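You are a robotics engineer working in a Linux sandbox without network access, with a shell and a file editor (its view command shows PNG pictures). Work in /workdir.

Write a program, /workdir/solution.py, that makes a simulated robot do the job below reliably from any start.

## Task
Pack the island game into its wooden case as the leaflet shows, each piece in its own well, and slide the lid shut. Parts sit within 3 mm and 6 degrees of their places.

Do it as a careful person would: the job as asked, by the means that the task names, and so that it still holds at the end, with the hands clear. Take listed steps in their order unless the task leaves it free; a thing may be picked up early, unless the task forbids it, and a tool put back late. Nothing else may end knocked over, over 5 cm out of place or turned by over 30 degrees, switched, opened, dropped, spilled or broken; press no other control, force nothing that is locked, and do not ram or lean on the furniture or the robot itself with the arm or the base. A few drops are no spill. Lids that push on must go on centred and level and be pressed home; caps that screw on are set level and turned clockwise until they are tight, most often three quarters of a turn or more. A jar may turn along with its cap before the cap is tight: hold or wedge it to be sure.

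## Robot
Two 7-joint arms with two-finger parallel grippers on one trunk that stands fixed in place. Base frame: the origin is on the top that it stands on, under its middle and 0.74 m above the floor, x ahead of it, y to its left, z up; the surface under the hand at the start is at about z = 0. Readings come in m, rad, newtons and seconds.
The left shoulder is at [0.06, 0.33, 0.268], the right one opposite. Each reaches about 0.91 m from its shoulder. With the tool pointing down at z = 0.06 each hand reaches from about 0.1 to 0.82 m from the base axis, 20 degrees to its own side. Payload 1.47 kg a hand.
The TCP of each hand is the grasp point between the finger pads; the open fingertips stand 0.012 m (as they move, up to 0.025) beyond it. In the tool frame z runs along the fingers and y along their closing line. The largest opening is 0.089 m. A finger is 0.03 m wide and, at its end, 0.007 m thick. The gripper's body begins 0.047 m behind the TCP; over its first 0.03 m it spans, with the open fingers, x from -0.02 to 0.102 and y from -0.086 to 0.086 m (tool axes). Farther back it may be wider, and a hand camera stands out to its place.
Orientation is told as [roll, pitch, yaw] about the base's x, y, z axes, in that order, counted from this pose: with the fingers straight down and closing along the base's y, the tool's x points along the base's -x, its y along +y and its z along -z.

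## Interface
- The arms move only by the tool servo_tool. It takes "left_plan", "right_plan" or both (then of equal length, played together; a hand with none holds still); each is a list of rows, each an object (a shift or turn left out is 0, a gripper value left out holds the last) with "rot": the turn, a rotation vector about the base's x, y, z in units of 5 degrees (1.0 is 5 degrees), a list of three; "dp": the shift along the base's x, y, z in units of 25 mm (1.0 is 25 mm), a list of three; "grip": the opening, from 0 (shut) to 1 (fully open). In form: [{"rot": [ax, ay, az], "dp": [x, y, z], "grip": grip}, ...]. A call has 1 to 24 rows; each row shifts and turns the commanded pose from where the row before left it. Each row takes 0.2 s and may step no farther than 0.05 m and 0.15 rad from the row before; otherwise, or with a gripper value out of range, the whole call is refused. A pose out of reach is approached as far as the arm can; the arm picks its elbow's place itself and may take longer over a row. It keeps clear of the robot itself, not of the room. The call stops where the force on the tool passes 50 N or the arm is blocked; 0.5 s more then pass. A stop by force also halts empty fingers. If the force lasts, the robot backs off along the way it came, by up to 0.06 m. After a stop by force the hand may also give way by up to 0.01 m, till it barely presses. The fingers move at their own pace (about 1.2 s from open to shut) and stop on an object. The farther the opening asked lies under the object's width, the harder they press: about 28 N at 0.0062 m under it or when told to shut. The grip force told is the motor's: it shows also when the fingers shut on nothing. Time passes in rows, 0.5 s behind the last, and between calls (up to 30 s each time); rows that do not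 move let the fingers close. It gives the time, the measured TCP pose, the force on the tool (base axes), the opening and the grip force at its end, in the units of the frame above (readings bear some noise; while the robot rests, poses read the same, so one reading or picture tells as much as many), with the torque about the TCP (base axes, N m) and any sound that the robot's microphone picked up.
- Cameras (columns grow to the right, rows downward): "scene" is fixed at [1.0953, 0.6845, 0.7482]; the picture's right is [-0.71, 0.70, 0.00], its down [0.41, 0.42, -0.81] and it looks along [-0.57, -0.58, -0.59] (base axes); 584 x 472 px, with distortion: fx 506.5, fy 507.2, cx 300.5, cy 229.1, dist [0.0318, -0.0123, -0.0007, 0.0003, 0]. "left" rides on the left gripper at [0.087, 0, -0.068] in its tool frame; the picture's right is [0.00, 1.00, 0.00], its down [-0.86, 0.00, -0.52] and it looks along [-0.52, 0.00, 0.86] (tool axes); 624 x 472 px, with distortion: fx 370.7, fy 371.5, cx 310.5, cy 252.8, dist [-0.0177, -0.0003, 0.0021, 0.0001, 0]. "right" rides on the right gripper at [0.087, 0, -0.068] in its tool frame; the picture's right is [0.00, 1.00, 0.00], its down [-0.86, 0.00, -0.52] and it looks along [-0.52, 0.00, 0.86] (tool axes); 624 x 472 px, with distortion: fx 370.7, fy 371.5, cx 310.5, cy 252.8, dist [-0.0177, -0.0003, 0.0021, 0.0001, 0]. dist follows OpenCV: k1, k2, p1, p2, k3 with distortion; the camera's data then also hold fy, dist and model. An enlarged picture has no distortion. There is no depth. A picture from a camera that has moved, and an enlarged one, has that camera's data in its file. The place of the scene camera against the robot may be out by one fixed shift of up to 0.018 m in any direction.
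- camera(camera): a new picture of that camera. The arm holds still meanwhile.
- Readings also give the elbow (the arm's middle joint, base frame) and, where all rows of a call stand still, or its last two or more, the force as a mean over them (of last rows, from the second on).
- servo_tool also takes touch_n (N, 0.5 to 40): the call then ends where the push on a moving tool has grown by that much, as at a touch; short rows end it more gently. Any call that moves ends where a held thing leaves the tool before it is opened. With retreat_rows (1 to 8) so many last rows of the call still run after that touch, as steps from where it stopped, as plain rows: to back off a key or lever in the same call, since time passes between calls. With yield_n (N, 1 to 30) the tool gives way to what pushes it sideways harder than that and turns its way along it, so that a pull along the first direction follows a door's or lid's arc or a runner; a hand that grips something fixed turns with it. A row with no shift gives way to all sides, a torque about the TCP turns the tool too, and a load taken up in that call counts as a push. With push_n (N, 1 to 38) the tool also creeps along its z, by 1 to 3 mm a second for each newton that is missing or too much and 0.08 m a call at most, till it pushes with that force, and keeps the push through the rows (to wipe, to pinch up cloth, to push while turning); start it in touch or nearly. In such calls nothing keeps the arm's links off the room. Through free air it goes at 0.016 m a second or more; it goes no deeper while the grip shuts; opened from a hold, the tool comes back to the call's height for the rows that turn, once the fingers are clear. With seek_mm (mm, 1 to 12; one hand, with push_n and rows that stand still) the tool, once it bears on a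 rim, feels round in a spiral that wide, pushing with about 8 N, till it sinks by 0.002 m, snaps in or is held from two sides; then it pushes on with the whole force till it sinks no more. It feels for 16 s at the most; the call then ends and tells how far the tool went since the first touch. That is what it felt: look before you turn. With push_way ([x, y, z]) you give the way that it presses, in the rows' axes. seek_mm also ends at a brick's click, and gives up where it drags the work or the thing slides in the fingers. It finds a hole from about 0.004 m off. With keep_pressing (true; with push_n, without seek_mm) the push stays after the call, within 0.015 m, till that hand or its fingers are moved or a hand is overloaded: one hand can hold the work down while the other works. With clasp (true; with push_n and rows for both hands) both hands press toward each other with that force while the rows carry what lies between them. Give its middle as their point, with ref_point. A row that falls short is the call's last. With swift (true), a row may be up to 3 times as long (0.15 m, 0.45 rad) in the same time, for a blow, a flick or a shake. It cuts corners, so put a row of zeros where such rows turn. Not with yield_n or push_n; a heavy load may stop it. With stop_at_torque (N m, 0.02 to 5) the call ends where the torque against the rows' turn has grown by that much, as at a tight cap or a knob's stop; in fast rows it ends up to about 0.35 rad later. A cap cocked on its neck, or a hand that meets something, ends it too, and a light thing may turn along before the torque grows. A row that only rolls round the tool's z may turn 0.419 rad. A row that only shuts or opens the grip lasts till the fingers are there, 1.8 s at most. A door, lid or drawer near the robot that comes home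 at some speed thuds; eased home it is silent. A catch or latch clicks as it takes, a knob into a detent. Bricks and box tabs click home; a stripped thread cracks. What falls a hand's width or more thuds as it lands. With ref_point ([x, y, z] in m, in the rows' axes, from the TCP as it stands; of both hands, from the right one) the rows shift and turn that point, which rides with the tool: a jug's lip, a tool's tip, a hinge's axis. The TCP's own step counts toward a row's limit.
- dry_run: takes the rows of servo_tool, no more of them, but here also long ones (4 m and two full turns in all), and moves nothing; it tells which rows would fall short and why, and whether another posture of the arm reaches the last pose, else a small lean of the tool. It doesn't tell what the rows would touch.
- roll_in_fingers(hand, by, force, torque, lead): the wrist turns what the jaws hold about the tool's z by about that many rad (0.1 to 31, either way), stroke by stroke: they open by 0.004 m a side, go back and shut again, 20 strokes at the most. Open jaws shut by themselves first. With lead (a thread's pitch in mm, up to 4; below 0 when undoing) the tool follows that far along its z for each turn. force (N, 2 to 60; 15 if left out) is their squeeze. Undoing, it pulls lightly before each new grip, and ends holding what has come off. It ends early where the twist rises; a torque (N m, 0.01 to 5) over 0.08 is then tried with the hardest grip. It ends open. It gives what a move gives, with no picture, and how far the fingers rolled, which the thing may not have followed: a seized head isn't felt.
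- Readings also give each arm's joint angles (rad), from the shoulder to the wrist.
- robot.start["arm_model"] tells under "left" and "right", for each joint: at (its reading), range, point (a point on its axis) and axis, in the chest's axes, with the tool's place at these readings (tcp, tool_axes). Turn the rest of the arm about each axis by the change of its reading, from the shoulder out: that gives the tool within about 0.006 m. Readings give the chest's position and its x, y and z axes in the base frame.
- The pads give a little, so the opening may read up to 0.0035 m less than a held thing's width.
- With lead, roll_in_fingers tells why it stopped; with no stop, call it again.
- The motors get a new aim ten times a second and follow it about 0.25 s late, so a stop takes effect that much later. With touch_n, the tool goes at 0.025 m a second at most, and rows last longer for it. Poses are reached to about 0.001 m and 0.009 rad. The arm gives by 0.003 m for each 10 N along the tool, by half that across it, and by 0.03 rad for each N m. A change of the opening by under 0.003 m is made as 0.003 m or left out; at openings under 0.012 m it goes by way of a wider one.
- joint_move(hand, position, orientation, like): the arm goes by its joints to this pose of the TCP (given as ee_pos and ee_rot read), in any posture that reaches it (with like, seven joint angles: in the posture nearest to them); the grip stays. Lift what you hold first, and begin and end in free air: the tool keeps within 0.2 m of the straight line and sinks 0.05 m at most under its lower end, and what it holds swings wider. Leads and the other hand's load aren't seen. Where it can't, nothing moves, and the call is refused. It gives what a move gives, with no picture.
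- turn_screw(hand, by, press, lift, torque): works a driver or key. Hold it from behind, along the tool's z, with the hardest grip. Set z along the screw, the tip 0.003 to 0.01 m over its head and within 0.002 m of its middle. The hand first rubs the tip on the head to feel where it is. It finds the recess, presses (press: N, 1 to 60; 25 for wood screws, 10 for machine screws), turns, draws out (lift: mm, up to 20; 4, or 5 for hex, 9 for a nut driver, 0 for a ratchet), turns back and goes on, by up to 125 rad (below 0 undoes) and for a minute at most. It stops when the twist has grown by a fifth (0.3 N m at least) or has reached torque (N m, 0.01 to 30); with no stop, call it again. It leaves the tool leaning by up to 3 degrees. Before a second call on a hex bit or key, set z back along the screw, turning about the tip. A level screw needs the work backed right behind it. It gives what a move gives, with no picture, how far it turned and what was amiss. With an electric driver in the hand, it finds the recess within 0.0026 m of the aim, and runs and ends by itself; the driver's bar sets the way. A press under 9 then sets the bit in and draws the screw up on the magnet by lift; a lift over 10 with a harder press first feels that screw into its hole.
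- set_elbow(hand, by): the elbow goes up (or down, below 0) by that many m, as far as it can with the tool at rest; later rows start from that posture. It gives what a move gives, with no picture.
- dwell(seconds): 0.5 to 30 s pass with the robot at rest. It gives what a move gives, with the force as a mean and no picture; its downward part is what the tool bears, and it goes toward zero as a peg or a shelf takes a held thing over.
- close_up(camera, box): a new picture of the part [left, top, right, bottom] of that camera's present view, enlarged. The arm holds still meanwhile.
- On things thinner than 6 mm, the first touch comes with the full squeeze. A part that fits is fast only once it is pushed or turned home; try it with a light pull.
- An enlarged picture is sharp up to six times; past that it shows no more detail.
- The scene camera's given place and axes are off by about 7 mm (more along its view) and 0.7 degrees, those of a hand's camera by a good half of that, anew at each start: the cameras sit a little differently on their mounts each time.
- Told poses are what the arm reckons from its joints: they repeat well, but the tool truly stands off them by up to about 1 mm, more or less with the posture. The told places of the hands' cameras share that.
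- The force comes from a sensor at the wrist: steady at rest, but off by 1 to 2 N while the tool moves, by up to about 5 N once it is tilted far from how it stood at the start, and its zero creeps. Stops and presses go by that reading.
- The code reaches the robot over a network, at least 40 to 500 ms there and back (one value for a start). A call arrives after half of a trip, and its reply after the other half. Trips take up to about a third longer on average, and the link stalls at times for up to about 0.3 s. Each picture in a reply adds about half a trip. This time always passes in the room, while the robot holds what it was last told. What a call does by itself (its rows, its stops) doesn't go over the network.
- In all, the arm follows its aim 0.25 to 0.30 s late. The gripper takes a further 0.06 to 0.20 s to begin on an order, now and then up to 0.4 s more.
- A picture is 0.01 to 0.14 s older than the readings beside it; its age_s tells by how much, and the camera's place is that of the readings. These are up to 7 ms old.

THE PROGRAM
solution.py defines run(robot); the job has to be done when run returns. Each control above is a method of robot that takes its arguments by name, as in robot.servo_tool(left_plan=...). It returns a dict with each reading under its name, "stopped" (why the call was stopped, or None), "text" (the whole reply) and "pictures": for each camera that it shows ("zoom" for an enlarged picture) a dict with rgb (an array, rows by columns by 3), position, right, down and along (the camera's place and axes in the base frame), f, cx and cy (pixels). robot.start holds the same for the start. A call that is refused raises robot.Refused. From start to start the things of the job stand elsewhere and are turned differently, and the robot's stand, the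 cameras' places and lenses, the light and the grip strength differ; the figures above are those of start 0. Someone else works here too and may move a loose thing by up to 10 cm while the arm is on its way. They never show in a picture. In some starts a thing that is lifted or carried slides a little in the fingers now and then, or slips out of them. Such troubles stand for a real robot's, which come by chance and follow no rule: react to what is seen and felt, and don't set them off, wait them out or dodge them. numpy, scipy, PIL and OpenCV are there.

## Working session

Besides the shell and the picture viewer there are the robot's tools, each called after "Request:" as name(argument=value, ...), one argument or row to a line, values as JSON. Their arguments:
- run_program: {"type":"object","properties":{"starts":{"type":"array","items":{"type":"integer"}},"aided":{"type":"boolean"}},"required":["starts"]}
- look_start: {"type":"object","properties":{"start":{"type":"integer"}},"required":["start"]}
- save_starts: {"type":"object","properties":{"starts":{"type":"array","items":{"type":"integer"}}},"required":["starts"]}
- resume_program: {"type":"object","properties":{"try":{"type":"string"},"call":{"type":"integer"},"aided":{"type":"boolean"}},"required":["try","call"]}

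Start 0 reads:
time_s: 0.0
left_ee_pos: [0.4031, 0.2274, 0.2952]
left_ee_rot: [0.0, 0.0, 0.0]
left_contact_force: [0.0, 0.0, 0.0]
left_torque: [0.0, 0.0, 0.0]
left_finger_gap: 0.0889
left_grasp_force: 0.2
left_joint angles: [0.646, -0.431, -0.293, 2.246, -0.126, 1.312, -2.731]
left_elbow: [0.0079, 0.3879, 0.555]
right_ee_pos: [0.3753, -0.1113, 0.3032]
right_ee_rot: [0.0, 0.0, 0.0]
right_contact_force: [0.0, 0.0, 0.0]
right_torque: [0.0, 0.0, 0.0]
right_finger_gap: 0.0889
right_grasp_force: 0.1
right_joint angles: [0.929, -0.337, -0.276, 2.15, -0.094, 1.318, -2.45]
right_elbow: [0.042, -0.3781, 0.5612]
chest position: [0.0, 0.0, 0.268]
chest axes: [[1.0, 0.0, 0.0], [0.0, 1.0, 0.0], [0.0, 0.0, 1.0]]
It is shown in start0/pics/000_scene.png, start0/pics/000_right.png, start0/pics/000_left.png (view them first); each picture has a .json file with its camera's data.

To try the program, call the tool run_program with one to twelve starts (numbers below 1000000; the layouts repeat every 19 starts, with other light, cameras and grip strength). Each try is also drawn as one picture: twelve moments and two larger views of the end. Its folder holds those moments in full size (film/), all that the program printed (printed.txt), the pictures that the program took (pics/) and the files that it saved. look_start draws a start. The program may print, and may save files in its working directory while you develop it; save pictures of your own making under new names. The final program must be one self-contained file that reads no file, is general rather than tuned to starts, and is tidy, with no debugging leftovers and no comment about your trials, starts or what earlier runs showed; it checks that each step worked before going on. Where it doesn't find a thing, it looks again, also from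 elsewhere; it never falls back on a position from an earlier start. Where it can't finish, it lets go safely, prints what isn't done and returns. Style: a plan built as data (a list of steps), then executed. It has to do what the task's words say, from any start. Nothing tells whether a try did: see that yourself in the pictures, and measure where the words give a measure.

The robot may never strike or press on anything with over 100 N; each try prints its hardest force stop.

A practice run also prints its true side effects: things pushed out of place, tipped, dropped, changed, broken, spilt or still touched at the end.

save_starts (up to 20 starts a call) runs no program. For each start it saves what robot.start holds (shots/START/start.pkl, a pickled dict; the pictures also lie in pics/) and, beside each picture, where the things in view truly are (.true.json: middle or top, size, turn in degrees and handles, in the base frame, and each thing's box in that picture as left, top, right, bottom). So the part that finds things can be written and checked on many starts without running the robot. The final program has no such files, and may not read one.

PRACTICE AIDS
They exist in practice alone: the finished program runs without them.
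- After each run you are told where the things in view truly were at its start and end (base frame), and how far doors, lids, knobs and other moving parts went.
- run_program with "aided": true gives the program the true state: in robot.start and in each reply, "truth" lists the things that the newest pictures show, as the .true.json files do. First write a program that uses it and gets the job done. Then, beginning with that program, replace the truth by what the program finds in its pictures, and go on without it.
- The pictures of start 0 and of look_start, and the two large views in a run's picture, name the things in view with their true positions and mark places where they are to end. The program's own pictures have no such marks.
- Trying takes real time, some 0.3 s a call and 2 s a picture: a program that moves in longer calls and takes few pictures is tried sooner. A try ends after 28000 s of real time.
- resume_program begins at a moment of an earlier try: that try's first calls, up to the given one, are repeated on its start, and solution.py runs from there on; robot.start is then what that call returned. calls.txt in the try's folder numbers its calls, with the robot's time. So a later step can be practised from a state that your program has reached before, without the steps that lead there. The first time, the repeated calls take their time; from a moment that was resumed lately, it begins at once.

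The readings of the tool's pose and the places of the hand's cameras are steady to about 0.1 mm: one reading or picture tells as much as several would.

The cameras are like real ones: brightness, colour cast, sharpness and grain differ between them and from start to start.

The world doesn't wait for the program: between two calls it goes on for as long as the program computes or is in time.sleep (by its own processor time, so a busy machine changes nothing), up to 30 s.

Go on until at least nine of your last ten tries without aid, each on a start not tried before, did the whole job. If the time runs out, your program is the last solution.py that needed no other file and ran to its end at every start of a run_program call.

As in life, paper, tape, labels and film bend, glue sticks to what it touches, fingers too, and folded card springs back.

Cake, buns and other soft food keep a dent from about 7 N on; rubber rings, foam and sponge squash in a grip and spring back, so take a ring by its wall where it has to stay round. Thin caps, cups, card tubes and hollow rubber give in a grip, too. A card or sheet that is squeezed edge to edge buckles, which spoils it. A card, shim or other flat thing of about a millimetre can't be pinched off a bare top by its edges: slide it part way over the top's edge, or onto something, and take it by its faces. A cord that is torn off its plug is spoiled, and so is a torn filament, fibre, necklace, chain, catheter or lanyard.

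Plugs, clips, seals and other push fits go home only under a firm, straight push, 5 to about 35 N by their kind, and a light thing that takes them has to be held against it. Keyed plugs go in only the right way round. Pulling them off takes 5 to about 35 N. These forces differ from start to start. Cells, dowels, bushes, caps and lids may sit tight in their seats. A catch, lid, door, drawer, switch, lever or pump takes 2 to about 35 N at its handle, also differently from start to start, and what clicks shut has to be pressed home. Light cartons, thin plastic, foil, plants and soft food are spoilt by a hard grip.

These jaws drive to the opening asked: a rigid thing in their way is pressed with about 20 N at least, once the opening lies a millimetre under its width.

```bash
cd /workdir; ls -laR . | head -50; for f in start0/pics/*.json; do echo $f; cat $f; echo; done; nproc; python3 -c "import cv2, scipy, numpy; print(cv2.__version__, scipy.__version__, numpy.__version__)"
```

```text
.:
total 16
drwxr-xr-x  4 agent agent 4096 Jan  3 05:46 .
drwxr-xr-x 22 root  root  4096 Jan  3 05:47 ..
drwxr-xr-x  2 agent agent 4096 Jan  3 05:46 pics
drwxr-xr-x  3 agent agent 4096 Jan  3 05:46 start0

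./pics:
total 8
drwxr-xr-x 2 agent agent 4096 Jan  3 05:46 .
drwxr-xr-x 4 agent agent 4096 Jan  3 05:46 ..

./start0:
total 12
drwxr-xr-x 3 agent agent 4096 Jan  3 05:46 .
drwxr-xr-x 4 agent agent 4096 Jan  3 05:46 ..
drwxr-xr-x 2 agent agent 4096 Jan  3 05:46 pics

./start0/pics:
total 1288
drwxr-xr-x 2 agent agent   4096 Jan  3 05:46 .
drwxr-xr-x 3 agent agent   4096 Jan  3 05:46 ..
-rw-r--r-- 1 agent agent    274 Jan  1  1970 000_left.json
-rw-r--r-- 1 agent agent 394855 Jan  1  1970 000_left.png
-rw-r--r-- 1 agent agent    276 Jan  1  1970 000_right.json
-rw-r--r-- 1 agent agent 461387 Jan  1  1970 000_right.png
-rw-r--r-- 1 agent agent    273 Jan  1  1970 000_scene.json
-rw-r--r-- 1 agent agent 434224 Jan  1  1970 000_scene.png
start0/pics/000_left.json
{"position": [0.3159, 0.2271, 0.362], "right": [0.0009, 1.0, -0.0017], "down": [0.8557, 0.0001, 0.5175], "along": [0.5175, -0.0019, -0.8557], "f": 370.7, "cx": 310.5, "cy": 252.8, "fy": 371.5, "dist": [-0.0177, -0.0003, 0.0021, 0.0001, 0], "model": "radial", "age_s": 0.035}
start0/pics/000_right.json
{"position": [0.2897, -0.1114, 0.3705], "right": [0.0005, 1.0, -0.0017], "down": [0.8556, 0.0004, 0.5176], "along": [0.5176, -0.0017, -0.8556], "f": 370.7, "cx": 310.5, "cy": 252.8, "fy": 371.5, "dist": [-0.0177, -0.0003, 0.0021, 0.0001, 0], "model": "radial", "age_s": 0.045}
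start0/pics/000_scene.json
{"position": [1.0953, 0.6845, 0.7482], "right": [-0.7146, 0.6995, 0.0], "down": [0.4113, 0.4202, -0.8089], "along": [-0.5658, -0.578, -0.588], "f": 506.5, "cx": 300.5, "cy": 229.1, "fy": 507.2, "dist": [0.0318, -0.0123, -0.0007, 0.0003, 0], "model": "radial", "age_s": 0.1}
2
4.12.0 1.16.1 2.3.5
```

View /workdir/start0/pics/000_scene.png

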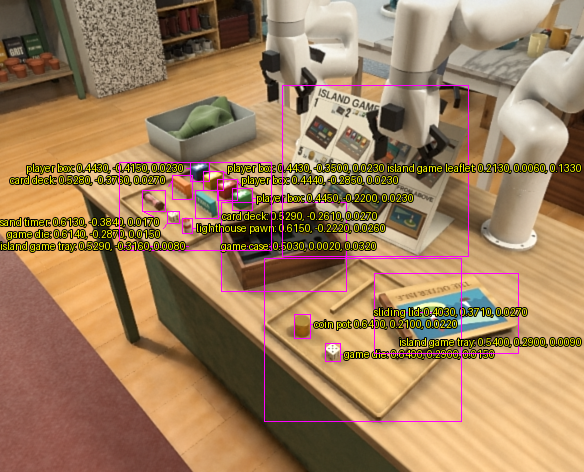

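View /workdir/start0/pics/000_right.png

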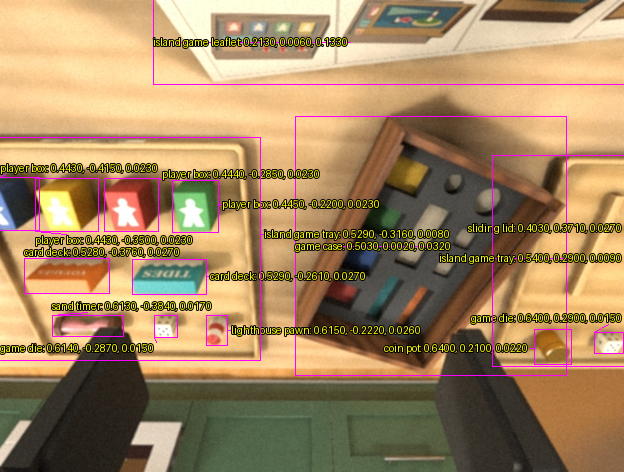

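View /workdir/start0/pics/000_left.png

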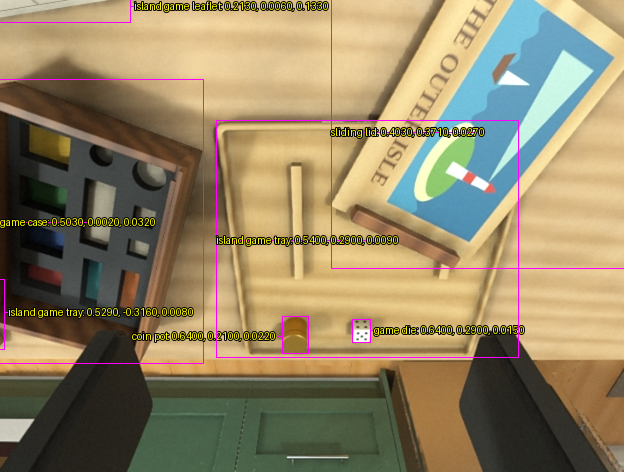

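Request:
save_starts(
  starts=[0,1,2,3,4,5,6,7,8,9,10,11,12,13,14,15,16,17,18,19],
)

```text
shots/0: start.pkl, pics/000_scene.true.json, pics/000_right.true.json, pics/000_left.true.json
shots/1: start.pkl, pics/000_scene.true.json, pics/000_right.true.json, pics/000_left.true.json
shots/2: start.pkl, pics/000_scene.true.json, pics/000_right.true.json, pics/000_left.true.json
shots/3: start.pkl, pics/000_scene.true.json, pics/000_right.true.json, pics/000_left.true.json
shots/4: start.pkl, pics/000_scene.true.json, pics/000_right.true.json, pics/000_left.true.json
shots/5: start.pkl, pics/000_scene.true.json, pics/000_right.true.json, pics/000_left.true.json
shots/6: start.pkl, pics/000_scene.true.json, pics/000_right.true.json, pics/000_left.true.json
shots/7: start.pkl, pics/000_scene.true.json, pics/000_right.true.json, pics/000_left.true.json
shots/8: start.pkl, pics/000_scene.true.json, pics/000_right.true.json, pics/000_left.true.json
shots/9: start.pkl, pics/000_scene.true.json, pics/000_right.true.json, pics/000_left.true.json
shots/10: start.pkl, pics/000_scene.true.json, pics/000_right.true.json, pics/000_left.true.json
shots/11: start.pkl, pics/000_scene.true.json, pics/000_right.true.json, pics/000_left.true.json
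shots/12: start.pkl, pics/000_scene.true.json, pics/000_right.true.json, pics/000_left.true.json
shots/13: start.pkl, pics/000_scene.true.json, pics/000_right.true.json, pics/000_left.true.json
shots/14: start.pkl, pics/000_scene.true.json, pics/000_right.true.json, pics/000_left.true.json
shots/15: start.pkl, pics/000_scene.true.json, pics/000_right.true.json, pics/000_left.true.json
shots/16: start.pkl, pics/000_scene.true.json, pics/000_right.true.json, pics/000_left.true.json
shots/17: start.pkl, pics/000_scene.true.json, pics/000_right.true.json, pics/000_left.true.json
shots/18: start.pkl, pics/000_scene.true.json, pics/000_right.true.json, pics/000_left.true.json
shots/19: start.pkl, pics/000_scene.true.json, pics/000_right.true.json, pics/000_left.true.json
```

```bash
cd /workdir; ls shots/0 shots/0/pics; cat shots/0/pics/000_scene.true.json; echo; python3 -c "
import pickle
d=pickle.load(open('shots/0/start.pkl','rb'))
for k,v in d.items():
    if k=='pictures':
        for c,p in v.items(): print(c,{a:(b if a!='rgb' else b.shape) for a,b in p.items()})
    else: print(k,repr(v))
"
```

```text
shots/0:
pics
start.pkl

shots/0/pics:
000_left.json
000_left.png
000_left.true.json
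000_right.json
000_right.png
000_right.true.json
000_scene.json
000_scene.png
000_scene.true.json
{"time_s": 0.0, "things": [{"name": "game case", "centre": [0.503, 0.002, 0.032], "size": [0.24, 0.17, 0.064], "yaw": 158.0, "tilt": 0, "foot_top_z": [0.0, 0.064], "box": [221, 202, 346, 291]}, {"name": "player box", "centre": [0.444, -0.285, 0.023], "size": [0.032, 0.042, 0.036], "yaw": 89.0, "tilt": 0, "foot_top_z": [0.005, 0.041], "box": [217, 179, 237, 200]}, {"name": "player box", "centre": [0.443, -0.415, 0.023], "size": [0.032, 0.042, 0.036], "yaw": 89.0, "tilt": 0, "foot_top_z": [0.005, 0.041], "box": [190, 162, 209, 181]}, {"name": "player box", "centre": [0.445, -0.22, 0.023], "size": [0.032, 0.042, 0.036], "yaw": 89.0, "tilt": 0, "foot_top_z": [0.005, 0.041], "box": [232, 188, 252, 210]}, {"name": "player box", "centre": [0.443, -0.35, 0.023], "size": [0.032, 0.042, 0.036], "yaw": 89.0, "tilt": 0, "foot_top_z": [0.005, 0.041], "box": [203, 171, 223, 190]}, {"name": "card deck", "centre": [0.529, -0.261, 0.027], "size": [0.068, 0.018, 0.044], "yaw": 89.0, "tilt": 0, "foot_top_z": [0.005, 0.049], "box": [195, 190, 218, 218]}, {"name": "card deck", "centre": [0.528, -0.376, 0.027], "size": [0.068, 0.018, 0.044], "yaw": 89.0, "tilt": 0, "foot_top_z": [0.005, 0.049], "box": [172, 175, 192, 199]}, {"name": "sand timer", "centre": [0.613, -0.384, 0.017], "size": [0.028, 0.024, 0.075], "yaw": 179.0, "tilt": 90, "foot_top_z": [0.005, 0.029], "box": [142, 190, 165, 211]}, {"name": "game die", "centre": [0.614, -0.287, 0.015], "size": [0.02, 0.02, 0.02], "yaw": 89.0, "tilt": 0, "foot_top_z": [0.005, 0.025], "box": [167, 211, 179, 223]}, {"name": "game die", "centre": [0.64, 0.29, 0.015], "size": [0.02, 0.02, 0.02], "yaw": 90.0, "tilt": 0, "foot_top_z": [0.005, 0.025], "box":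 [325, 343, 340, 361]}, {"name": "coin pot", "centre": [0.64, 0.21, 0.022], "size": [0.03, 0.03, 0.033], "yaw": 90.0, "tilt": 0, "foot_top_z": [0.005, 0.038], "box": [294, 314, 310, 338]}, {"name": "lighthouse pawn", "centre": [0.615, -0.222, 0.026], "size": [0.02, 0.02, 0.041], "yaw": 89.0, "tilt": 0, "foot_top_z": [0.005, 0.046], "box": [182, 218, 192, 233]}, {"name": "sliding lid", "centre": [0.403, 0.371, 0.027], "size": [0.231, 0.161, 0.021], "yaw": -26.0, "tilt": 2, "foot_top_z": [0.013, 0.041], "box": [374, 273, 518, 353]}, {"name": "island game leaflet", "centre": [0.213, 0.006, 0.133], "size": [0.42, 0.193, 0.265], "yaw": 96.0, "tilt": 0, "foot_top_z": [0.0, 0.265], "box": [282, 85, 468, 256]}, {"name": "island game tray", "centre": [0.54, 0.29, 0.009], "size": [0.29, 0.29, 0.017], "yaw": 90.0, "tilt": 0, "foot_top_z": [0.0, 0.017], "box": [264, 258, 461, 421]}, {"name": "island game tray", "centre": [0.529, -0.316, 0.008], "size": [0.29, 0.29, 0.016], "yaw": 89.0, "tilt": 0, "foot_top_z": [0.0, 0.016], "box": [119, 162, 271, 250]}]}
stopped None
text 'time_s: 0.0\nleft_ee_pos: [0.4031, 0.2274, 0.2952]\nleft_ee_rot: [0.0, 0.0, 0.0]\nleft_contact_force: [0.0, 0.0, 0.0]\nleft_torque: [0.0, 0.0, 0.0]\nleft_finger_gap: 0.0889\nleft_grasp_force: 0.2\nleft_joint angles: [0.646, -0.431, -0.293, 2.246, -0.126, 1.312, -2.731]\nleft_elbow: [0.0079, 0.3879, 0.555]\nright_ee_pos: [0.3753, -0.1113, 0.3032]\nright_ee_rot: [0.0, 0.0, 0.0]\nright_contact_force: [0.0, 0.0, 0.0]\nright_torque: [0.0, 0.0, 0.0]\nright_finger_gap: 0.0889\nright_grasp_force: 0.1\nright_joint angles: [0.929, -0.337, -0.276, 2.15, -0.094, 1.318, -2.45]\nright_elbow: [0.042, -0.3781, 0.5612]\nchest position: [0.0, 0.0, 0.268]\nchest axes: [[1.0, 0.0, 0.0], [0.0, 1.0, 0.0], [0.0, 0.0, 1.0]]'
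time_s 0.0
left_ee_pos [0.4031, 0.2274, 0.2952]
left_ee_rot [0.0, 0.0, 0.0]
left_contact_force [0.0, 0.0, 0.0]
left_torque [0.0, 0.0, 0.0]
left_finger_gap 0.0889
left_grasp_force 0.2
left_joint angles [0.646, -0.431, -0.293, 2.246, -0.126, 1.312, -2.731]
left_elbow [0.0079, 0.3879, 0.555]
right_ee_pos [0.3753, -0.1113, 0.3032]
right_ee_rot [0.0, 0.0, 0.0]
right_contact_force [0.0, 0.0, 0.0]
right_torque [0.0, 0.0, 0.0]
right_finger_gap 0.0889
right_grasp_force 0.1
right_joint angles [0.929, -0.337, -0.276, 2.15, -0.094, 1.318, -2.45]
right_elbow [0.042, -0.3781, 0.5612]
chest position [0.0, 0.0, 0.268]
chest axes [[1.0, 0.0, 0.0], [0.0, 1.0, 0.0], [0.0, 0.0, 1.0]]
scene {'position': array([1.0953, 0.6845, 0.7482]), 'right': array([-0.7146,  0.6995,  0.    ]), 'down': array([ 0.4113,  0.4202, -0.8089]), 'along': array([-0.5658, -0.578 , -0.588 ]), 'f': 506.5, 'cx': 300.5, 'cy': 229.1, 'fy': 507.2, 'dist': array([ 0.0318, -0.0123, -0.0007,  0.0003,  0.    ]), 'model': 'radial', 'age_s': 0.1, 'rgb': (472, 584, 3)}
right {'position': array([ 0.2897, -0.1114,  0.3705]), 'right': array([ 5.0e-04,  1.0e+00, -1.7e-03]), 'down': array([8.556e-01, 4.000e-04, 5.176e-01]), 'along': array([ 0.5176, -0.0017, -0.8556]), 'f': 370.7, 'cx': 310.5, 'cy': 252.8, 'fy': 371.5, 'dist': array([-0.0177, -0.0003,  0.0021,  0.0001,  0.    ]), 'model': 'radial', 'age_s': 0.045, 'rgb': (472, 624, 3)}
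left {'position': array([0.3159, 0.2271, 0.362 ]), 'right': array([ 9.0e-04,  1.0e+00, -1.7e-03]), 'down': array([8.557e-01, 1.000e-04, 5.175e-01]), 'along': array([ 0.5175, -0.0019, -0.8557]), 'f': 370.7, 'cx': 310.5, 'cy': 252.8, 'fy': 371.5, 'dist': array([-0.0177, -0.0003,  0.0021,  0.0001,  0.    ]), 'model': 'radial', 'age_s': 0.035, 'rgb': (472, 624, 3)}
arm_model {'left': {'at': [0.64525, -0.43127, -0.29374, 2.24606, -0.12566, 1.31214, -2.73214], 'range': [[-3.05433, 3.05433], [-2.02458, 2.05949], [-3.05433, 3.05433], [-0.05236, 3.15905], [-3.05433, 3.05433], [-1.65806, 3.10669], [-3.05433, 3.05433]], 'point': [[0.06, 0.33, 0.0], [0.06, 0.33, 0.0], [-0.0379, 0.4037, 0.2662], [0.0077, 0.3884, 0.2872], [0.3334, 0.2576, 0.274], [0.3334, 0.2576, 0.274], [0.4031, 0.2274, 0.177]], 'axis': [[0.0, 0.0, -1.0], [0.6014, 0.7989, 0.0], [0.334, -0.2514, -0.9084], [0.3656, 0.9229, -0.121], [-0.8869, 0.3848, 0.2556], [0.3981, 0.9174, 0.0001], [-0.0002, 0.0, 1.0]], 'slides': [False, False, False, False, False, False, False], 'tcp': [0.4032, 0.2274, 0.0272], 'tool_axes': [[-1.0, 0.0, -0.0002], [0.0, 1.0, 0.0], [0.0002, 0.0, -1.0]]}, 'right': {'at': [0.92852, -0.33737, -0.27541, 2.15077, -0.09355, 1.31703, -2.45044], 'range': [[-3.05433, 3.05433], [-2.02458, 2.05949], [-3.05433, 3.05433], [-0.05236, 3.15905], [-3.05433, 3.05433], [-1.65806, 3.10669], [-3.05433, 3.05433]], 'point': [[0.06, -0.33, 0.0], [0.06, -0.33, 0.0], [0.0019, -0.4077, 0.2765], [0.0419, -0.378, 0.2932], [0.3168, -0.1599, 0.2821], [0.3168, -0.1599, 0.2821], [0.3755, -0.1114, 0.1851]], 'axis': [[0.0, 0.0, 1.0], [-0.8007, 0.5991, 0.0], [-0.1983, -0.265, 0.9436], [-0.6168, 0.782, 0.09], [0.7459, 0.6172, -0.2506], [-0.6376, 0.7704, -0.0003], [0.0006, 0.0, -1.0]], 'slides': [False, False, False, False, False, False,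 False], 'tcp': [0.3755, -0.1114, 0.0353], 'tool_axes': [[-1.0, -0.0003, -0.0006], [-0.0003, 1.0, 0.0], [0.0006, 0.0, -1.0]]}}
```

```bash
cd /workdir; mkdir -p dev; cat > dev/mont.py <<'E'
import sys, cv2, numpy as np
def mont(files, out, cols=3, scale=1.0, labels=None):
    ims=[cv2.imread(f) if isinstance(f,str) else f for f in files]
    ims=[cv2.resize(i,None,fx=scale,fy=scale,interpolation=cv2.INTER_AREA if scale<1 else cv2.INTER_CUBIC) for i in ims]
    h=max(i.shape[0] for i in ims); w=max(i.shape[1] for i in ims)
    rows=(len(ims)+cols-1)//cols
    M=np.zeros((rows*h,cols*w,3),np.uint8)
    for k,i in enumerate(ims):
        i=i.copy()
        if labels: cv2.putText(i,str(labels[k]),(5,20),0,0.6,(255,0,255),2)
        M[k//cols*h:k//cols*h+i.shape[0],k%cols*w:k%cols*w+i.shape[1]]=i
    cv2.imwrite(out,M)
if __name__=='__main__':
    out=sys.argv[1]; cols=int(sys.argv[2]); sc=float(sys.argv[3]); fs=sys.argv[4:]
    mont(fs,out,cols,sc,[f[-28:] for f in fs])
E
python3 dev/mont.py dev/m.png 3 1 shots/{0,1,2,3,4,5}/pics/000_scene.png
```

```text
(no output)
```

View /workdir/dev/m.png

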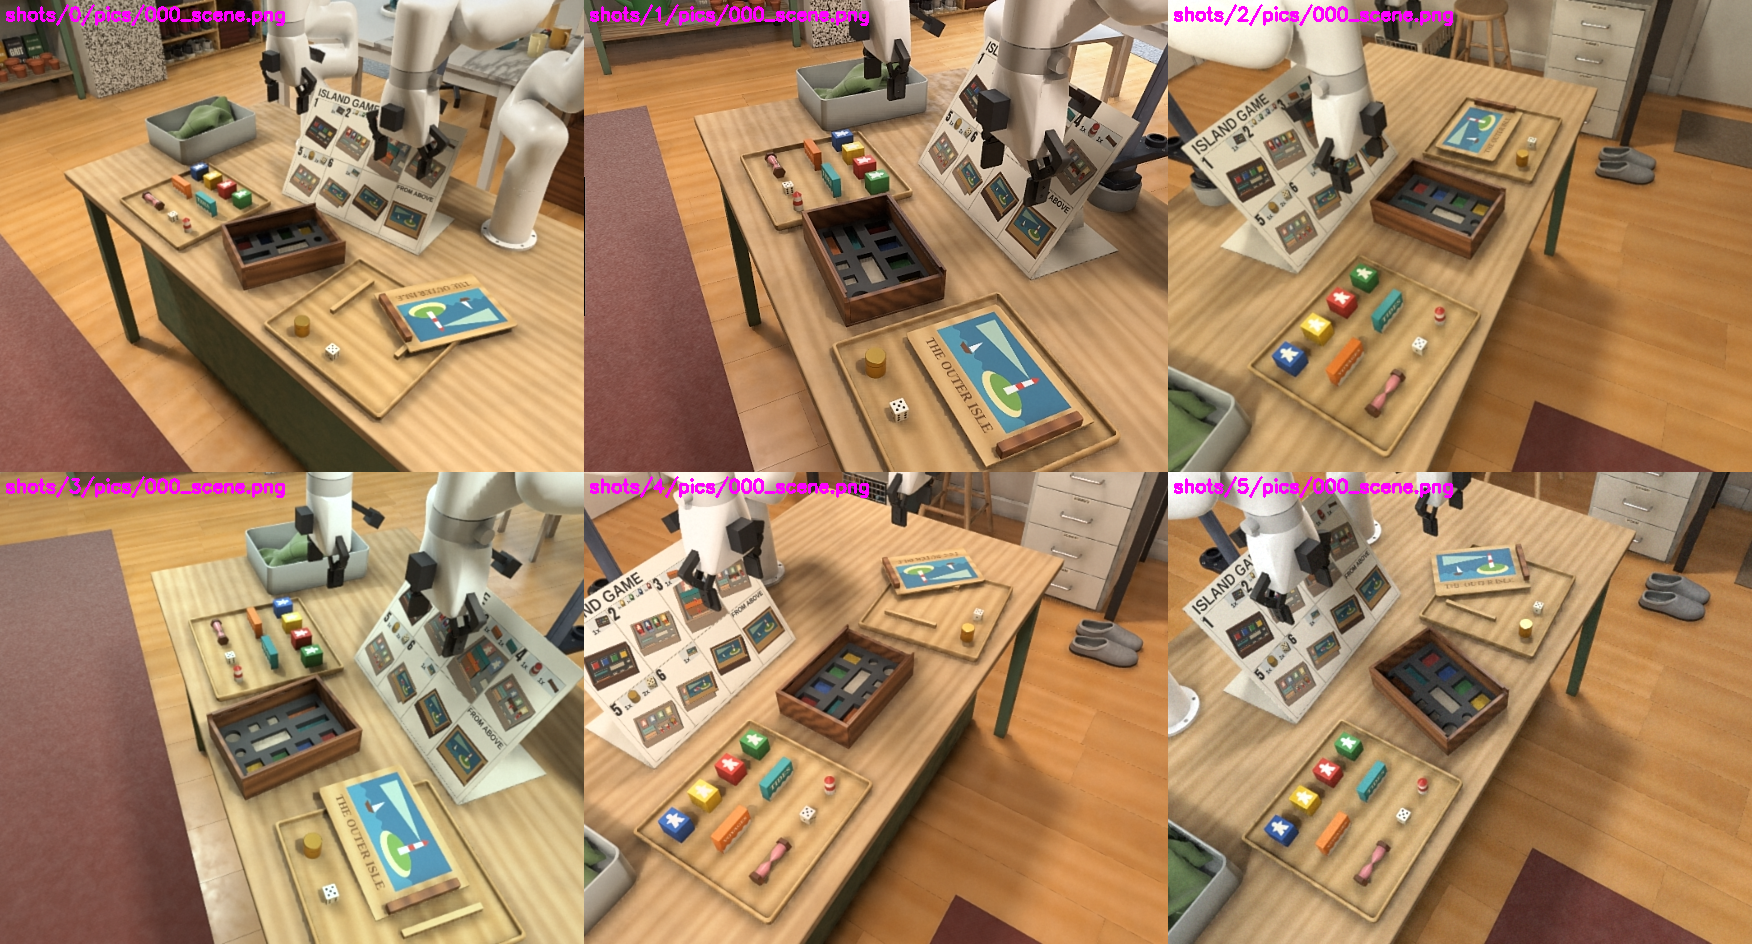

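```bash
cd /workdir; cat > dev/tab.py <<'E'
import json,pickle,sys
rows={}
for s in range(20):
    seen={}
    for c in ('scene','left','right'):
        for t in json.load(open(f'shots/{s}/pics/000_{c}.true.json'))['things']:
            seen[(t['name'],tuple(t['centre']))]=t
    for (n,c),t in seen.items(): rows.setdefault(n,{}).setdefault(s,[]).append(t)
for n,v in rows.items():
    print(n, set(tuple(t['size']) for ts in v.values() for t in ts), set(k for ts in v.values() for t in ts for k in t))
    for s,ts in v.items():
        print('  ',s,' | '.join(f"{t['centre']} {t['yaw']:.0f} {t['tilt']}" for t in ts[:2]))
for s in range(20):
    d=pickle.load(open(f'shots/{s}/start.pkl','rb'))
    print(s,d['left_ee_pos'],d['right_ee_pos'],d['chest position'],d['pictures']['scene']['position'],d['pictures']['left']['f'],d['pictures']['left']['rgb'].shape)
E
python3 dev/tab.py
```

```text
game case {(0.24, 0.17, 0.064)} {'tilt', 'size', 'box', 'yaw', 'name', 'centre', 'foot_top_z'}
   0 [0.503, 0.002, 0.032] 158 0
   1 [0.532, -0.003, 0.032] 88 0
   2 [0.503, 0.124, 0.032] -5 0
   3 [0.566, -0.019, 0.032] 8 0
   4 [0.491, 0.098, 0.032] 89 0
   5 [0.527, -0.02, 0.032] -17 0
   6 [0.524, 0.038, 0.032] 16 0
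   7 [0.431, 0.041, 0.032] -176 0
   8 [0.554, 0.123, 0.032] 2 0
   9 [0.433, -0.058, 0.032] -78 0
   10 [0.506, -0.045, 0.032] -167 0
   11 [0.541, -0.003, 0.032] -82 0
   12 [0.52, -0.01, 0.032] 103 0
   13 [0.541, 0.098, 0.032] 6 0
   14 [0.495, 0.03, 0.032] -79 0
   15 [0.548, 0.044, 0.032] -142 0
   16 [0.515, -0.005, 0.032] 94 0
   17 [0.504, 0.092, 0.032] -83 0
   18 [0.537, 0.086, 0.032] -35 0
   19 [0.503, 0.002, 0.032] 158 0
player box {(0.032, 0.042, 0.036)} {'tilt', 'size', 'box', 'yaw', 'name', 'centre', 'foot_top_z'}
   0 [0.444, -0.285, 0.023] 89 0 | [0.443, -0.415, 0.023] 89 0
   1 [0.424, -0.283, 0.023] 90 0 | [0.424, -0.413, 0.023] 90 0
   2 [0.445, -0.173, 0.023] 83 0 | [0.429, -0.302, 0.023] 83 0
   3 [0.43, -0.285, 0.023] 90 0 | [0.43, -0.415, 0.023] 90 0
   4 [0.43, -0.185, 0.023] 90 0 | [0.43, -0.315, 0.023] 90 0
   5 [0.446, -0.287, 0.023] 90 0 | [0.446, -0.417, 0.023] 90 0
   6 [0.43, -0.235, 0.023] 90 0 | [0.43, -0.365, 0.023] 90 0
   7 [0.387, -0.275, 0.023] 86 0 | [0.377, -0.404, 0.023] 86 0
   8 [0.427, -0.193, 0.023] 93 0 | [0.433, -0.322, 0.023] 93 0
   9 [0.367, -0.339, 0.023] 92 0 | [0.371, -0.469, 0.023] 92 0
   10 [0.43, -0.285, 0.023] 90 0 | [0.43, -0.415, 0.023] 90 0
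   11 [0.43, -0.285, 0.023] 90 0 | [0.43, -0.415, 0.023] 90 0
   12 [0.43, -0.285, 0.023] 90 0 | [0.43, -0.415, 0.023] 90 0
   13 [0.43, -0.185, 0.023] 90 0 | [0.43, -0.315, 0.023] 90 0
   14 [0.39, -0.237, 0.023] 88 0 | [0.386, -0.367, 0.023] 88 0
   15 [0.414, -0.233, 0.023] 90 0 | [0.414, -0.363, 0.023] 90 0
   16 [0.434, -0.28, 0.023] 89 0 | [0.431, -0.41, 0.023] 89 0
   17 [0.43, -0.185, 0.023] 90 0 | [0.43, -0.315, 0.023] 90 0
   18 [0.43, -0.185, 0.023] 90 0 | [0.43, -0.315, 0.023] 90 0
   19 [0.444, -0.285, 0.023] 89 0 | [0.443, -0.415, 0.023] 89 0
card deck {(0.068, 0.018, 0.044)} {'tilt', 'size', 'box', 'yaw', 'name', 'centre', 'foot_top_z'}
   0 [0.529, -0.261, 0.027] 89 0 | [0.528, -0.376, 0.027] 89 0
   1 [0.509, -0.258, 0.027] 90 0 | [0.509, -0.373, 0.027] 90 0
   2 [0.533, -0.159, 0.027] 83 0 | [0.519, -0.273, 0.027] 83 0
   3 [0.515, -0.26, 0.027] 90 0 | [0.515, -0.375, 0.027] 90 0
   4 [0.515, -0.16, 0.027] 90 0 | [0.515, -0.275, 0.027] 90 0
   5 [0.531, -0.262, 0.027] 90 0 | [0.531, -0.377, 0.027] 90 0
   6 [0.515, -0.21, 0.027] 90 0 | [0.515, -0.325, 0.027] 90 0
   7 [0.474, -0.256, 0.027] 86 0 | [0.465, -0.371, 0.027] 86 0
   8 [0.511, -0.164, 0.027] 93 0 | [0.516, -0.278, 0.027] 93 0
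   9 [0.451, -0.312, 0.027] 92 0 | [0.455, -0.427, 0.027] 92 0
   10 [0.515, -0.26, 0.027] 90 0 | [0.515, -0.375, 0.027] 90 0
   11 [0.515, -0.26, 0.027] 90 0 | [0.515, -0.375, 0.027] 90 0
   12 [0.515, -0.26, 0.027] 90 0 | [0.515, -0.375, 0.027] 90 0
   13 [0.515, -0.16, 0.027] 90 0 | [0.515, -0.275, 0.027] 90 0
   14 [0.476, -0.214, 0.027] 88 0 | [0.472, -0.329, 0.027] 88 0
   15 [0.499, -0.208, 0.027] 90 0 | [0.499, -0.323, 0.027] 90 0
   16 [0.519, -0.257, 0.027] 89 0 | [0.517, -0.372, 0.027] 89 0
   17 [0.515, -0.16, 0.027] 90 0 | [0.515, -0.275, 0.027] 90 0
   18 [0.515, -0.16, 0.027] 90 0 | [0.515, -0.275, 0.027] 90 0
   19 [0.529, -0.26, 0.027] 89 0 | [0.528, -0.375, 0.027] 89 0
sand timer {(0.028, 0.024, 0.075)} {'tilt', 'size', 'box', 'yaw', 'name', 'centre', 'foot_top_z'}
   0 [0.613, -0.384, 0.017] 179 90
   1 [0.594, -0.38, 0.017] -180 90
   2 [0.602, -0.291, 0.017] 173 90
   3 [0.6, -0.382, 0.017] -180 90
   4 [0.6, -0.282, 0.017] -180 90
   5 [0.616, -0.385, 0.017] 180 90
   6 [0.6, -0.332, 0.017] -180 90
   7 [0.549, -0.385, 0.017] 176 90
   8 [0.602, -0.282, 0.017] -177 90
   9 [0.54, -0.432, 0.017] -178 90
   10 [0.6, -0.382, 0.017] -180 90
   11 [0.6, -0.383, 0.017] -180 90
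   12 [0.6, -0.383, 0.017] -180 90
   13 [0.6, -0.283, 0.017] -180 90
   14 [0.557, -0.339, 0.017] 178 90
   15 [0.584, -0.33, 0.017] -180 90
   16 [0.602, -0.381, 0.017] 179 90
   17 [0.6, -0.283, 0.017] -180 90
   18 [0.6, -0.283, 0.017] -180 90
   19 [0.613, -0.384, 0.017] 179 90
game die {(0.02, 0.02, 0.02)} {'tilt', 'size', 'box', 'yaw', 'name', 'centre', 'foot_top_z'}
   0 [0.614, -0.287, 0.015] 89 0 | [0.64, 0.29, 0.015] 90 0
   1 [0.594, -0.282, 0.015] 90 0 | [0.617, 0.293, 0.015] 89 0
   2 [0.614, -0.194, 0.015] 83 0 | [0.614, 0.445, 0.015] 90 0
   3 [0.6, -0.285, 0.015] 90 0 | [0.601, 0.294, 0.015] 88 0
   4 [0.6, -0.185, 0.015] 90 0 | [0.619, 0.455, 0.015] 97 0
   5 [0.616, -0.288, 0.015] 90 0 | [0.605, 0.306, 0.015] 93 0
   6 [0.6, -0.235, 0.015] 90 0 | [0.62, 0.372, 0.015] 86 0
   7 [0.556, -0.288, 0.015] 86 0 | [0.565, 0.33, 0.015] 94 0
   8 [0.597, -0.185, 0.015] 93 0 | [0.616, 0.398, 0.015] 94 0
   9 [0.537, -0.334, 0.015] 92 0 | [0.568, 0.285, 0.015] 87 0
   10 [0.6, -0.285, 0.015] 90 0 | [0.607, 0.303, 0.015] 88 0
   11 [0.6, -0.285, 0.015] 90 0 | [0.607, 0.316, 0.015] 90 0
   12 [0.6, -0.285, 0.015] 90 0 | [0.625, 0.327, 0.015] 92 0
   13 [0.6, -0.185, 0.015] 90 0 | [0.631, 0.365, 0.015] 89 0
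   14 [0.56, -0.242, 0.015] 88 0 | [0.58, 0.374, 0.015] 96 0
   15 [0.584, -0.233, 0.015] 90 0 | [0.608, 0.384, 0.015] 94 0
   16 [0.604, -0.284, 0.015] 89 0 | [0.617, 0.324, 0.015] 94 0
   17 [0.6, -0.185, 0.015] 90 0 | [0.61, 0.428, 0.015] 94 0
   18 [0.6, -0.185, 0.015] 90 0 | [0.633, 0.432, 0.015] 89 0
   19 [0.614, -0.286, 0.015] 89 0 | [0.64, 0.291, 0.015] 90 0
coin pot {(0.03, 0.03, 0.033)} {'tilt', 'size', 'box', 'yaw', 'name', 'centre', 'foot_top_z'}
   0 [0.64, 0.21, 0.022] 90 0
   1 [0.615, 0.213, 0.022] 89 0
   2 [0.614, 0.365, 0.022] 90 0
   3 [0.598, 0.214, 0.022] 88 0
   4 [0.628, 0.376, 0.022] 97 0
   5 [0.609, 0.226, 0.022] 93 0
   6 [0.615, 0.292, 0.022] 86 0
   7 [0.571, 0.25, 0.022] 94 0
   8 [0.622, 0.319, 0.022] 94 0
   9 [0.564, 0.205, 0.022] 87 0
   10 [0.604, 0.223, 0.022] 88 0
   11 [0.606, 0.236, 0.022] 90 0
   12 [0.628, 0.247, 0.022] 92 0
   13 [0.629, 0.285, 0.022] 89 0
   14 [0.589, 0.294, 0.022] 96 0
   15 [0.614, 0.304, 0.022] 94 0
   16 [0.622, 0.244, 0.022] 94 0
   17 [0.615, 0.348, 0.022] 94 0
   18 [0.631, 0.352, 0.022] 89 0
   19 [0.64, 0.211, 0.022] 90 0
lighthouse pawn {(0.02, 0.02, 0.041)} {'tilt', 'size', 'box', 'yaw', 'name', 'centre', 'foot_top_z'}
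   0 [0.615, -0.222, 0.026] 89 0
   1 [0.594, -0.217, 0.026] 90 0
   2 [0.622, -0.13, 0.026] 83 0
   3 [0.6, -0.22, 0.026] 90 0
   4 [0.6, -0.12, 0.026] 90 0
   5 [0.616, -0.223, 0.026] 90 0
   6 [0.6, -0.17, 0.026] 90 0
   7 [0.561, -0.223, 0.026] 86 0
   8 [0.594, -0.12, 0.026] 93 0
   9 [0.535, -0.269, 0.026] 92 0
   10 [0.6, -0.22, 0.026] 90 0
   11 [0.6, -0.22, 0.026] 90 0
   12 [0.6, -0.22, 0.026] 90 0
   13 [0.6, -0.12, 0.026] 90 0
   14 [0.562, -0.177, 0.026] 88 0
   15 [0.584, -0.168, 0.026] 90 0
   16 [0.605, -0.219, 0.026] 89 0
   17 [0.6, -0.12, 0.026] 90 0
   18 [0.6, -0.12, 0.026] 90 0
   19 [0.615, -0.221, 0.026] 89 0
sliding lid {(0.231, 0.161, 0.021)} {'tilt', 'size', 'box', 'yaw', 'name', 'centre', 'foot_top_z'}
   0 [0.403, 0.371, 0.027] -26 2
   1 [0.475, 0.296, 0.028] 89 0
   2 [0.472, 0.445, 0.028] 90 0
   3 [0.472, 0.237, 0.027] 90 6
   4 [0.44, 0.556, 0.027] -133 1
   5 [0.42, 0.351, 0.027] 37 0
   6 [0.44, 0.456, 0.028] 72 0
   7 [0.378, 0.411, 0.027] 4 1
   8 [0.441, 0.426, 0.028] 94 0
   9 [0.347, 0.363, 0.027] 26 1
   10 [0.465, 0.309, 0.028] 88 0
   11 [0.413, 0.383, 0.027] 28 0
   12 [0.459, 0.43, 0.027] -22 1
   13 [0.489, 0.369, 0.028] 89 0
   14 [0.438, 0.358, 0.028] 96 0
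   15 [0.463, 0.401, 0.028] 106 0
   16 [0.475, 0.314, 0.028] 94 0
   17 [0.468, 0.419, 0.028] 94 0
   18 [0.475, 0.529, 0.028] -12 0
   19 [0.403, 0.371, 0.027] -26 2
island game leaflet {(0.42, 0.193, 0.265)} {'tilt', 'size', 'box', 'yaw', 'name', 'centre', 'foot_top_z'}
   0 [0.213, 0.006, 0.133] 96 0
   1 [0.202, -0.069, 0.133] 90 0
   2 [0.217, 0.073, 0.133] 90 0
   3 [0.235, 0.007, 0.133] 91 0
   4 [0.201, -0.038, 0.133] 90 0
   5 [0.203, -0.02, 0.133] 93 0
   6 [0.227, -0.019, 0.133] 90 0
   7 [0.173, 0.014, 0.133] 87 0
   8 [0.222, -0.022, 0.133] 86 0
   9 [0.183, -0.026, 0.133] 91 0
   10 [0.204, -0.025, 0.133] 94 0
   11 [0.201, 0.002, 0.133] 89 0
   12 [0.237, -0.079, 0.133] 94 0
   13 [0.2, 0.011, 0.133] 101 0
   14 [0.192, 0.01, 0.133] 94 0
   15 [0.199, 0.019, 0.133] 95 0
   16 [0.209, -0.034, 0.133] 92 0
   17 [0.244, 0.011, 0.133] 87 0
   18 [0.207, -0.027, 0.133] 98 0
   19 [0.213, 0.006, 0.133] 96 0
island game tray {(0.29, 0.29, 0.016), (0.29, 0.29, 0.017)} {'tilt', 'size', 'box', 'yaw', 'name', 'centre', 'foot_top_z'}
   0 [0.54, 0.29, 0.009] 90 0 | [0.529, -0.316, 0.008] 89 0
   1 [0.517, 0.295, 0.009] 89 0 | [0.509, -0.313, 0.008] 90 0
   2 [0.526, -0.214, 0.008] 83 0 | [0.514, 0.445, 0.009] 90 0
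   3 [0.515, -0.315, 0.008] 90 0 | [0.501, 0.297, 0.009] 88 0
   4 [0.519, 0.444, 0.009] 97 0 | [0.515, -0.215, 0.008] 90 0
   5 [0.505, 0.3, 0.009] 93 0 | [0.531, -0.317, 0.008] 90 0
   6 [0.515, -0.265, 0.008] 90 0 | [0.52, 0.378, 0.009] 86 0
   7 [0.466, 0.323, 0.009] 94 0 | [0.469, -0.311, 0.008] 86 0
   8 [0.514, -0.219, 0.008] 93 0 | [0.516, 0.391, 0.009] 94 0
   9 [0.468, 0.291, 0.009] 87 0 | [0.453, -0.367, 0.008] 92 0
   10 [0.515, -0.315, 0.008] 90 0 | [0.507, 0.307, 0.009] 88 0
   11 [0.507, 0.316, 0.009] 90 0 | [0.515, -0.315, 0.008] 90 0
   12 [0.526, 0.324, 0.009] 92 0 | [0.515, -0.315, 0.008] 90 0
   13 [0.515, -0.215, 0.008] 90 0 | [0.531, 0.367, 0.009] 89 0
   14 [0.48, 0.363, 0.009] 96 0 | [0.474, -0.269, 0.008] 88 0
   15 [0.499, -0.263, 0.008] 90 0 | [0.509, 0.377, 0.009] 94 0
   16 [0.517, 0.317, 0.009] 94 0 | [0.518, -0.312, 0.008] 89 0
   17 [0.515, -0.215, 0.008] 90 0 | [0.51, 0.421, 0.009] 94 0
   18 [0.515, -0.215, 0.008] 90 0 | [0.533, 0.435, 0.009] 89 0
   19 [0.54, 0.29, 0.009] 90 0 | [0.529, -0.315, 0.008] 89 0
0 [0.4031, 0.2274, 0.2952] [0.3753, -0.1113, 0.3032] [0.0, 0.0, 0.268] [1.0953 0.6845 0.7482] 370.7 (472, 624, 3)
1 [0.4166, 0.2018, 0.2729] [0.4349, -0.1582, 0.265] [0.0001, -0.0002, 0.268] [0.8285 0.7204 0.684 ] 370.7 (472, 624, 3)
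2 [0.3566, 0.2951, 0.336] [0.458, -0.0637, 0.2614] [-0.0, -0.0, 0.268] [ 0.8683 -0.5626  0.774 ] 370.7 (472, 624, 3)
3 [0.3764, 0.1066, 0.3219] [0.4198, -0.1939, 0.2576] [0.0002, -0.0, 0.2679] [0.7752 0.5989 0.7822] 370.7 (472, 624, 3)
4 [0.4825, 0.3587, 0.2879] [0.3894, -0.0451, 0.3177] [-0.0001, -0.0001, 0.2679] [ 0.9523 -0.5324  0.835 ] 370.7 (472, 624, 3)
5 [0.4119, 0.2106, 0.2613] [0.3651, -0.1416, 0.3142] [0.0, 0.0002, 0.268] [ 0.91   -0.5406  0.9246] 370.7 (472, 624, 3)
6 [0.3973, 0.2369, 0.3045] [0.439, -0.1461, 0.2715] [0.0, 0.0, 0.268] [ 0.7836 -0.4863  0.9781] 370.7 (472, 624, 3)
7 [0.4624, 0.2673, 0.2598] [0.4446, -0.1297, 0.251] [0.0002, -0.0, 0.2679] [ 1.0286 -0.5538  0.8062] 370.7 (472, 624, 3)
8 [0.4378, 0.3534, 0.3017] [0.4544, -0.0866, 0.2748] [-0.0, -0.0, 0.268] [ 0.9268 -0.4298  0.901 ] 370.7 (472, 624, 3)
9 [0.4272, 0.1777, 0.2559] [0.4189, -0.1966, 0.2987] [0.0001, 0.0, 0.2679] [ 1.0332 -0.708   0.7062] 370.7 (472, 624, 3)
10 [0.441, 0.1411, 0.2769] [0.4317, -0.1661, 0.2766] [-0.0002, 0.0002, 0.268] [0.8474 0.5485 0.8779] 370.7 (472, 624, 3)
11 [0.4012, 0.2322, 0.3246] [0.3554, -0.1653, 0.3569] [0.0, -0.0, 0.2679] [0.9357 0.7567 0.7783] 370.7 (472, 624, 3)
12 [0.4247, 0.1835, 0.2553] [0.3756, -0.1119, 0.3585] [-0.0, 0.0002, 0.2679] [ 0.9332 -0.6566  0.8168] 370.7 (472, 624, 3)
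13 [0.3616, 0.2886, 0.3544] [0.3717, -0.1212, 0.3167] [-0.0, 0.0002, 0.2678] [0.9104 1.0793 0.8446] 370.7 (472, 624, 3)
14 [0.466, 0.3031, 0.2611] [0.4478, -0.1167, 0.2788] [0.0001, 0.0001, 0.268] [1.0216 0.6812 0.6894] 370.7 (472, 624, 3)
15 [0.3879, 0.2532, 0.3512] [0.3732, -0.1187, 0.2972] [-0.0, -0.0, 0.2682] [0.9795 0.6374 0.8472] 370.7 (472, 624, 3)
16 [0.4352, 0.1566, 0.28] [0.433, -0.1642, 0.2943] [0.0001, -0.0001, 0.268] [1.0901 0.9019 0.9403] 370.7 (472, 624, 3)
17 [0.3897, 0.2484, 0.3391] [0.4506, -0.1051, 0.2667] [0.0001, -0.0, 0.268] [ 0.9349 -0.4478  0.8676] 370.7 (472, 624, 3)
18 [0.3662, 0.282, 0.3061] [0.3809, -0.0914, 0.3177] [-0.0, -0.0002, 0.2681] [ 0.8131 -0.5793  0.81  ] 370.7 (472, 624, 3)
19 [0.4065, 0.2208, 0.29] [0.4263, -0.18, 0.3077] [0.0001, 0.0, 0.2678] [ 0.9653 -0.6593  0.8055] 370.7 (472, 624, 3)
```

```bash
cd /workdir; cat > solution.py <<'E'
import numpy as np, cv2, pickle
from scipy.spatial.transform import Rotation as Rot
def run(robot):
    st=robot.start
    def save(n,p): cv2.imwrite(n+'.png',p['rgb'][:,:,::-1]); pickle.dump(p,open(n+'.pkl','wb'))
    r=robot.close_up(camera='scene',box=[250,0,550,240]); save('hand',r['pictures']['zoom']); print(r['text'], {k:v for k,v in r['pictures']['zoom'].items() if k!='rgb'}, r['pictures']['zoom']['rgb'].shape)
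    L=np.array([0.4,0.5,0.35])-st['left_ee_pos']; R=np.array([0.4,-0.45,0.35])-st['right_ee_pos']
    r=robot.servo_tool(left_plan=[{'dp':list(L/0.025/10)}]*10,right_plan=[{'dp':list(R/0.025/10)}]*10)
    print(r['text'], r.keys(), r['pictures'].keys())
    p=st['pictures']['scene']
    def proj(x):
        d=np.array(x)-p['position']; return np.array([p['cx']+p['f']*d@p['right']/(d@p['along']),p['cy']+p['f']*d@p['down']/(d@p['along'])])
    t=[t for t in st['truth'] if 'leaflet' in t['name']][0] if isinstance(st['truth'],list) else None
    print(st['truth'])
    c=np.array(t['centre'])
    u=proj(c); 
    r=robot.close_up(camera='scene',box=[int(u[0]-130),int(max(0,u[1]-105)),int(u[0]+130),int(u[1]+105)]); save('leaf',r['pictures']['zoom'])
    k=0
    for dz,dx in ((0.06,-0.04),(-0.065,0.045)):
        for dy in (-0.155,-0.052,0.052,0.155):
            u=proj(c+[dx,dy,dz]); k+=1
            r=robot.close_up(camera='scene',box=[int(max(0,u[0]-48)),int(max(0,u[1]-42)),int(u[0]+48),int(u[1]+42)]); save('leaf%d'%k,r['pictures']['zoom'])
E
```

```text
(no output)
```

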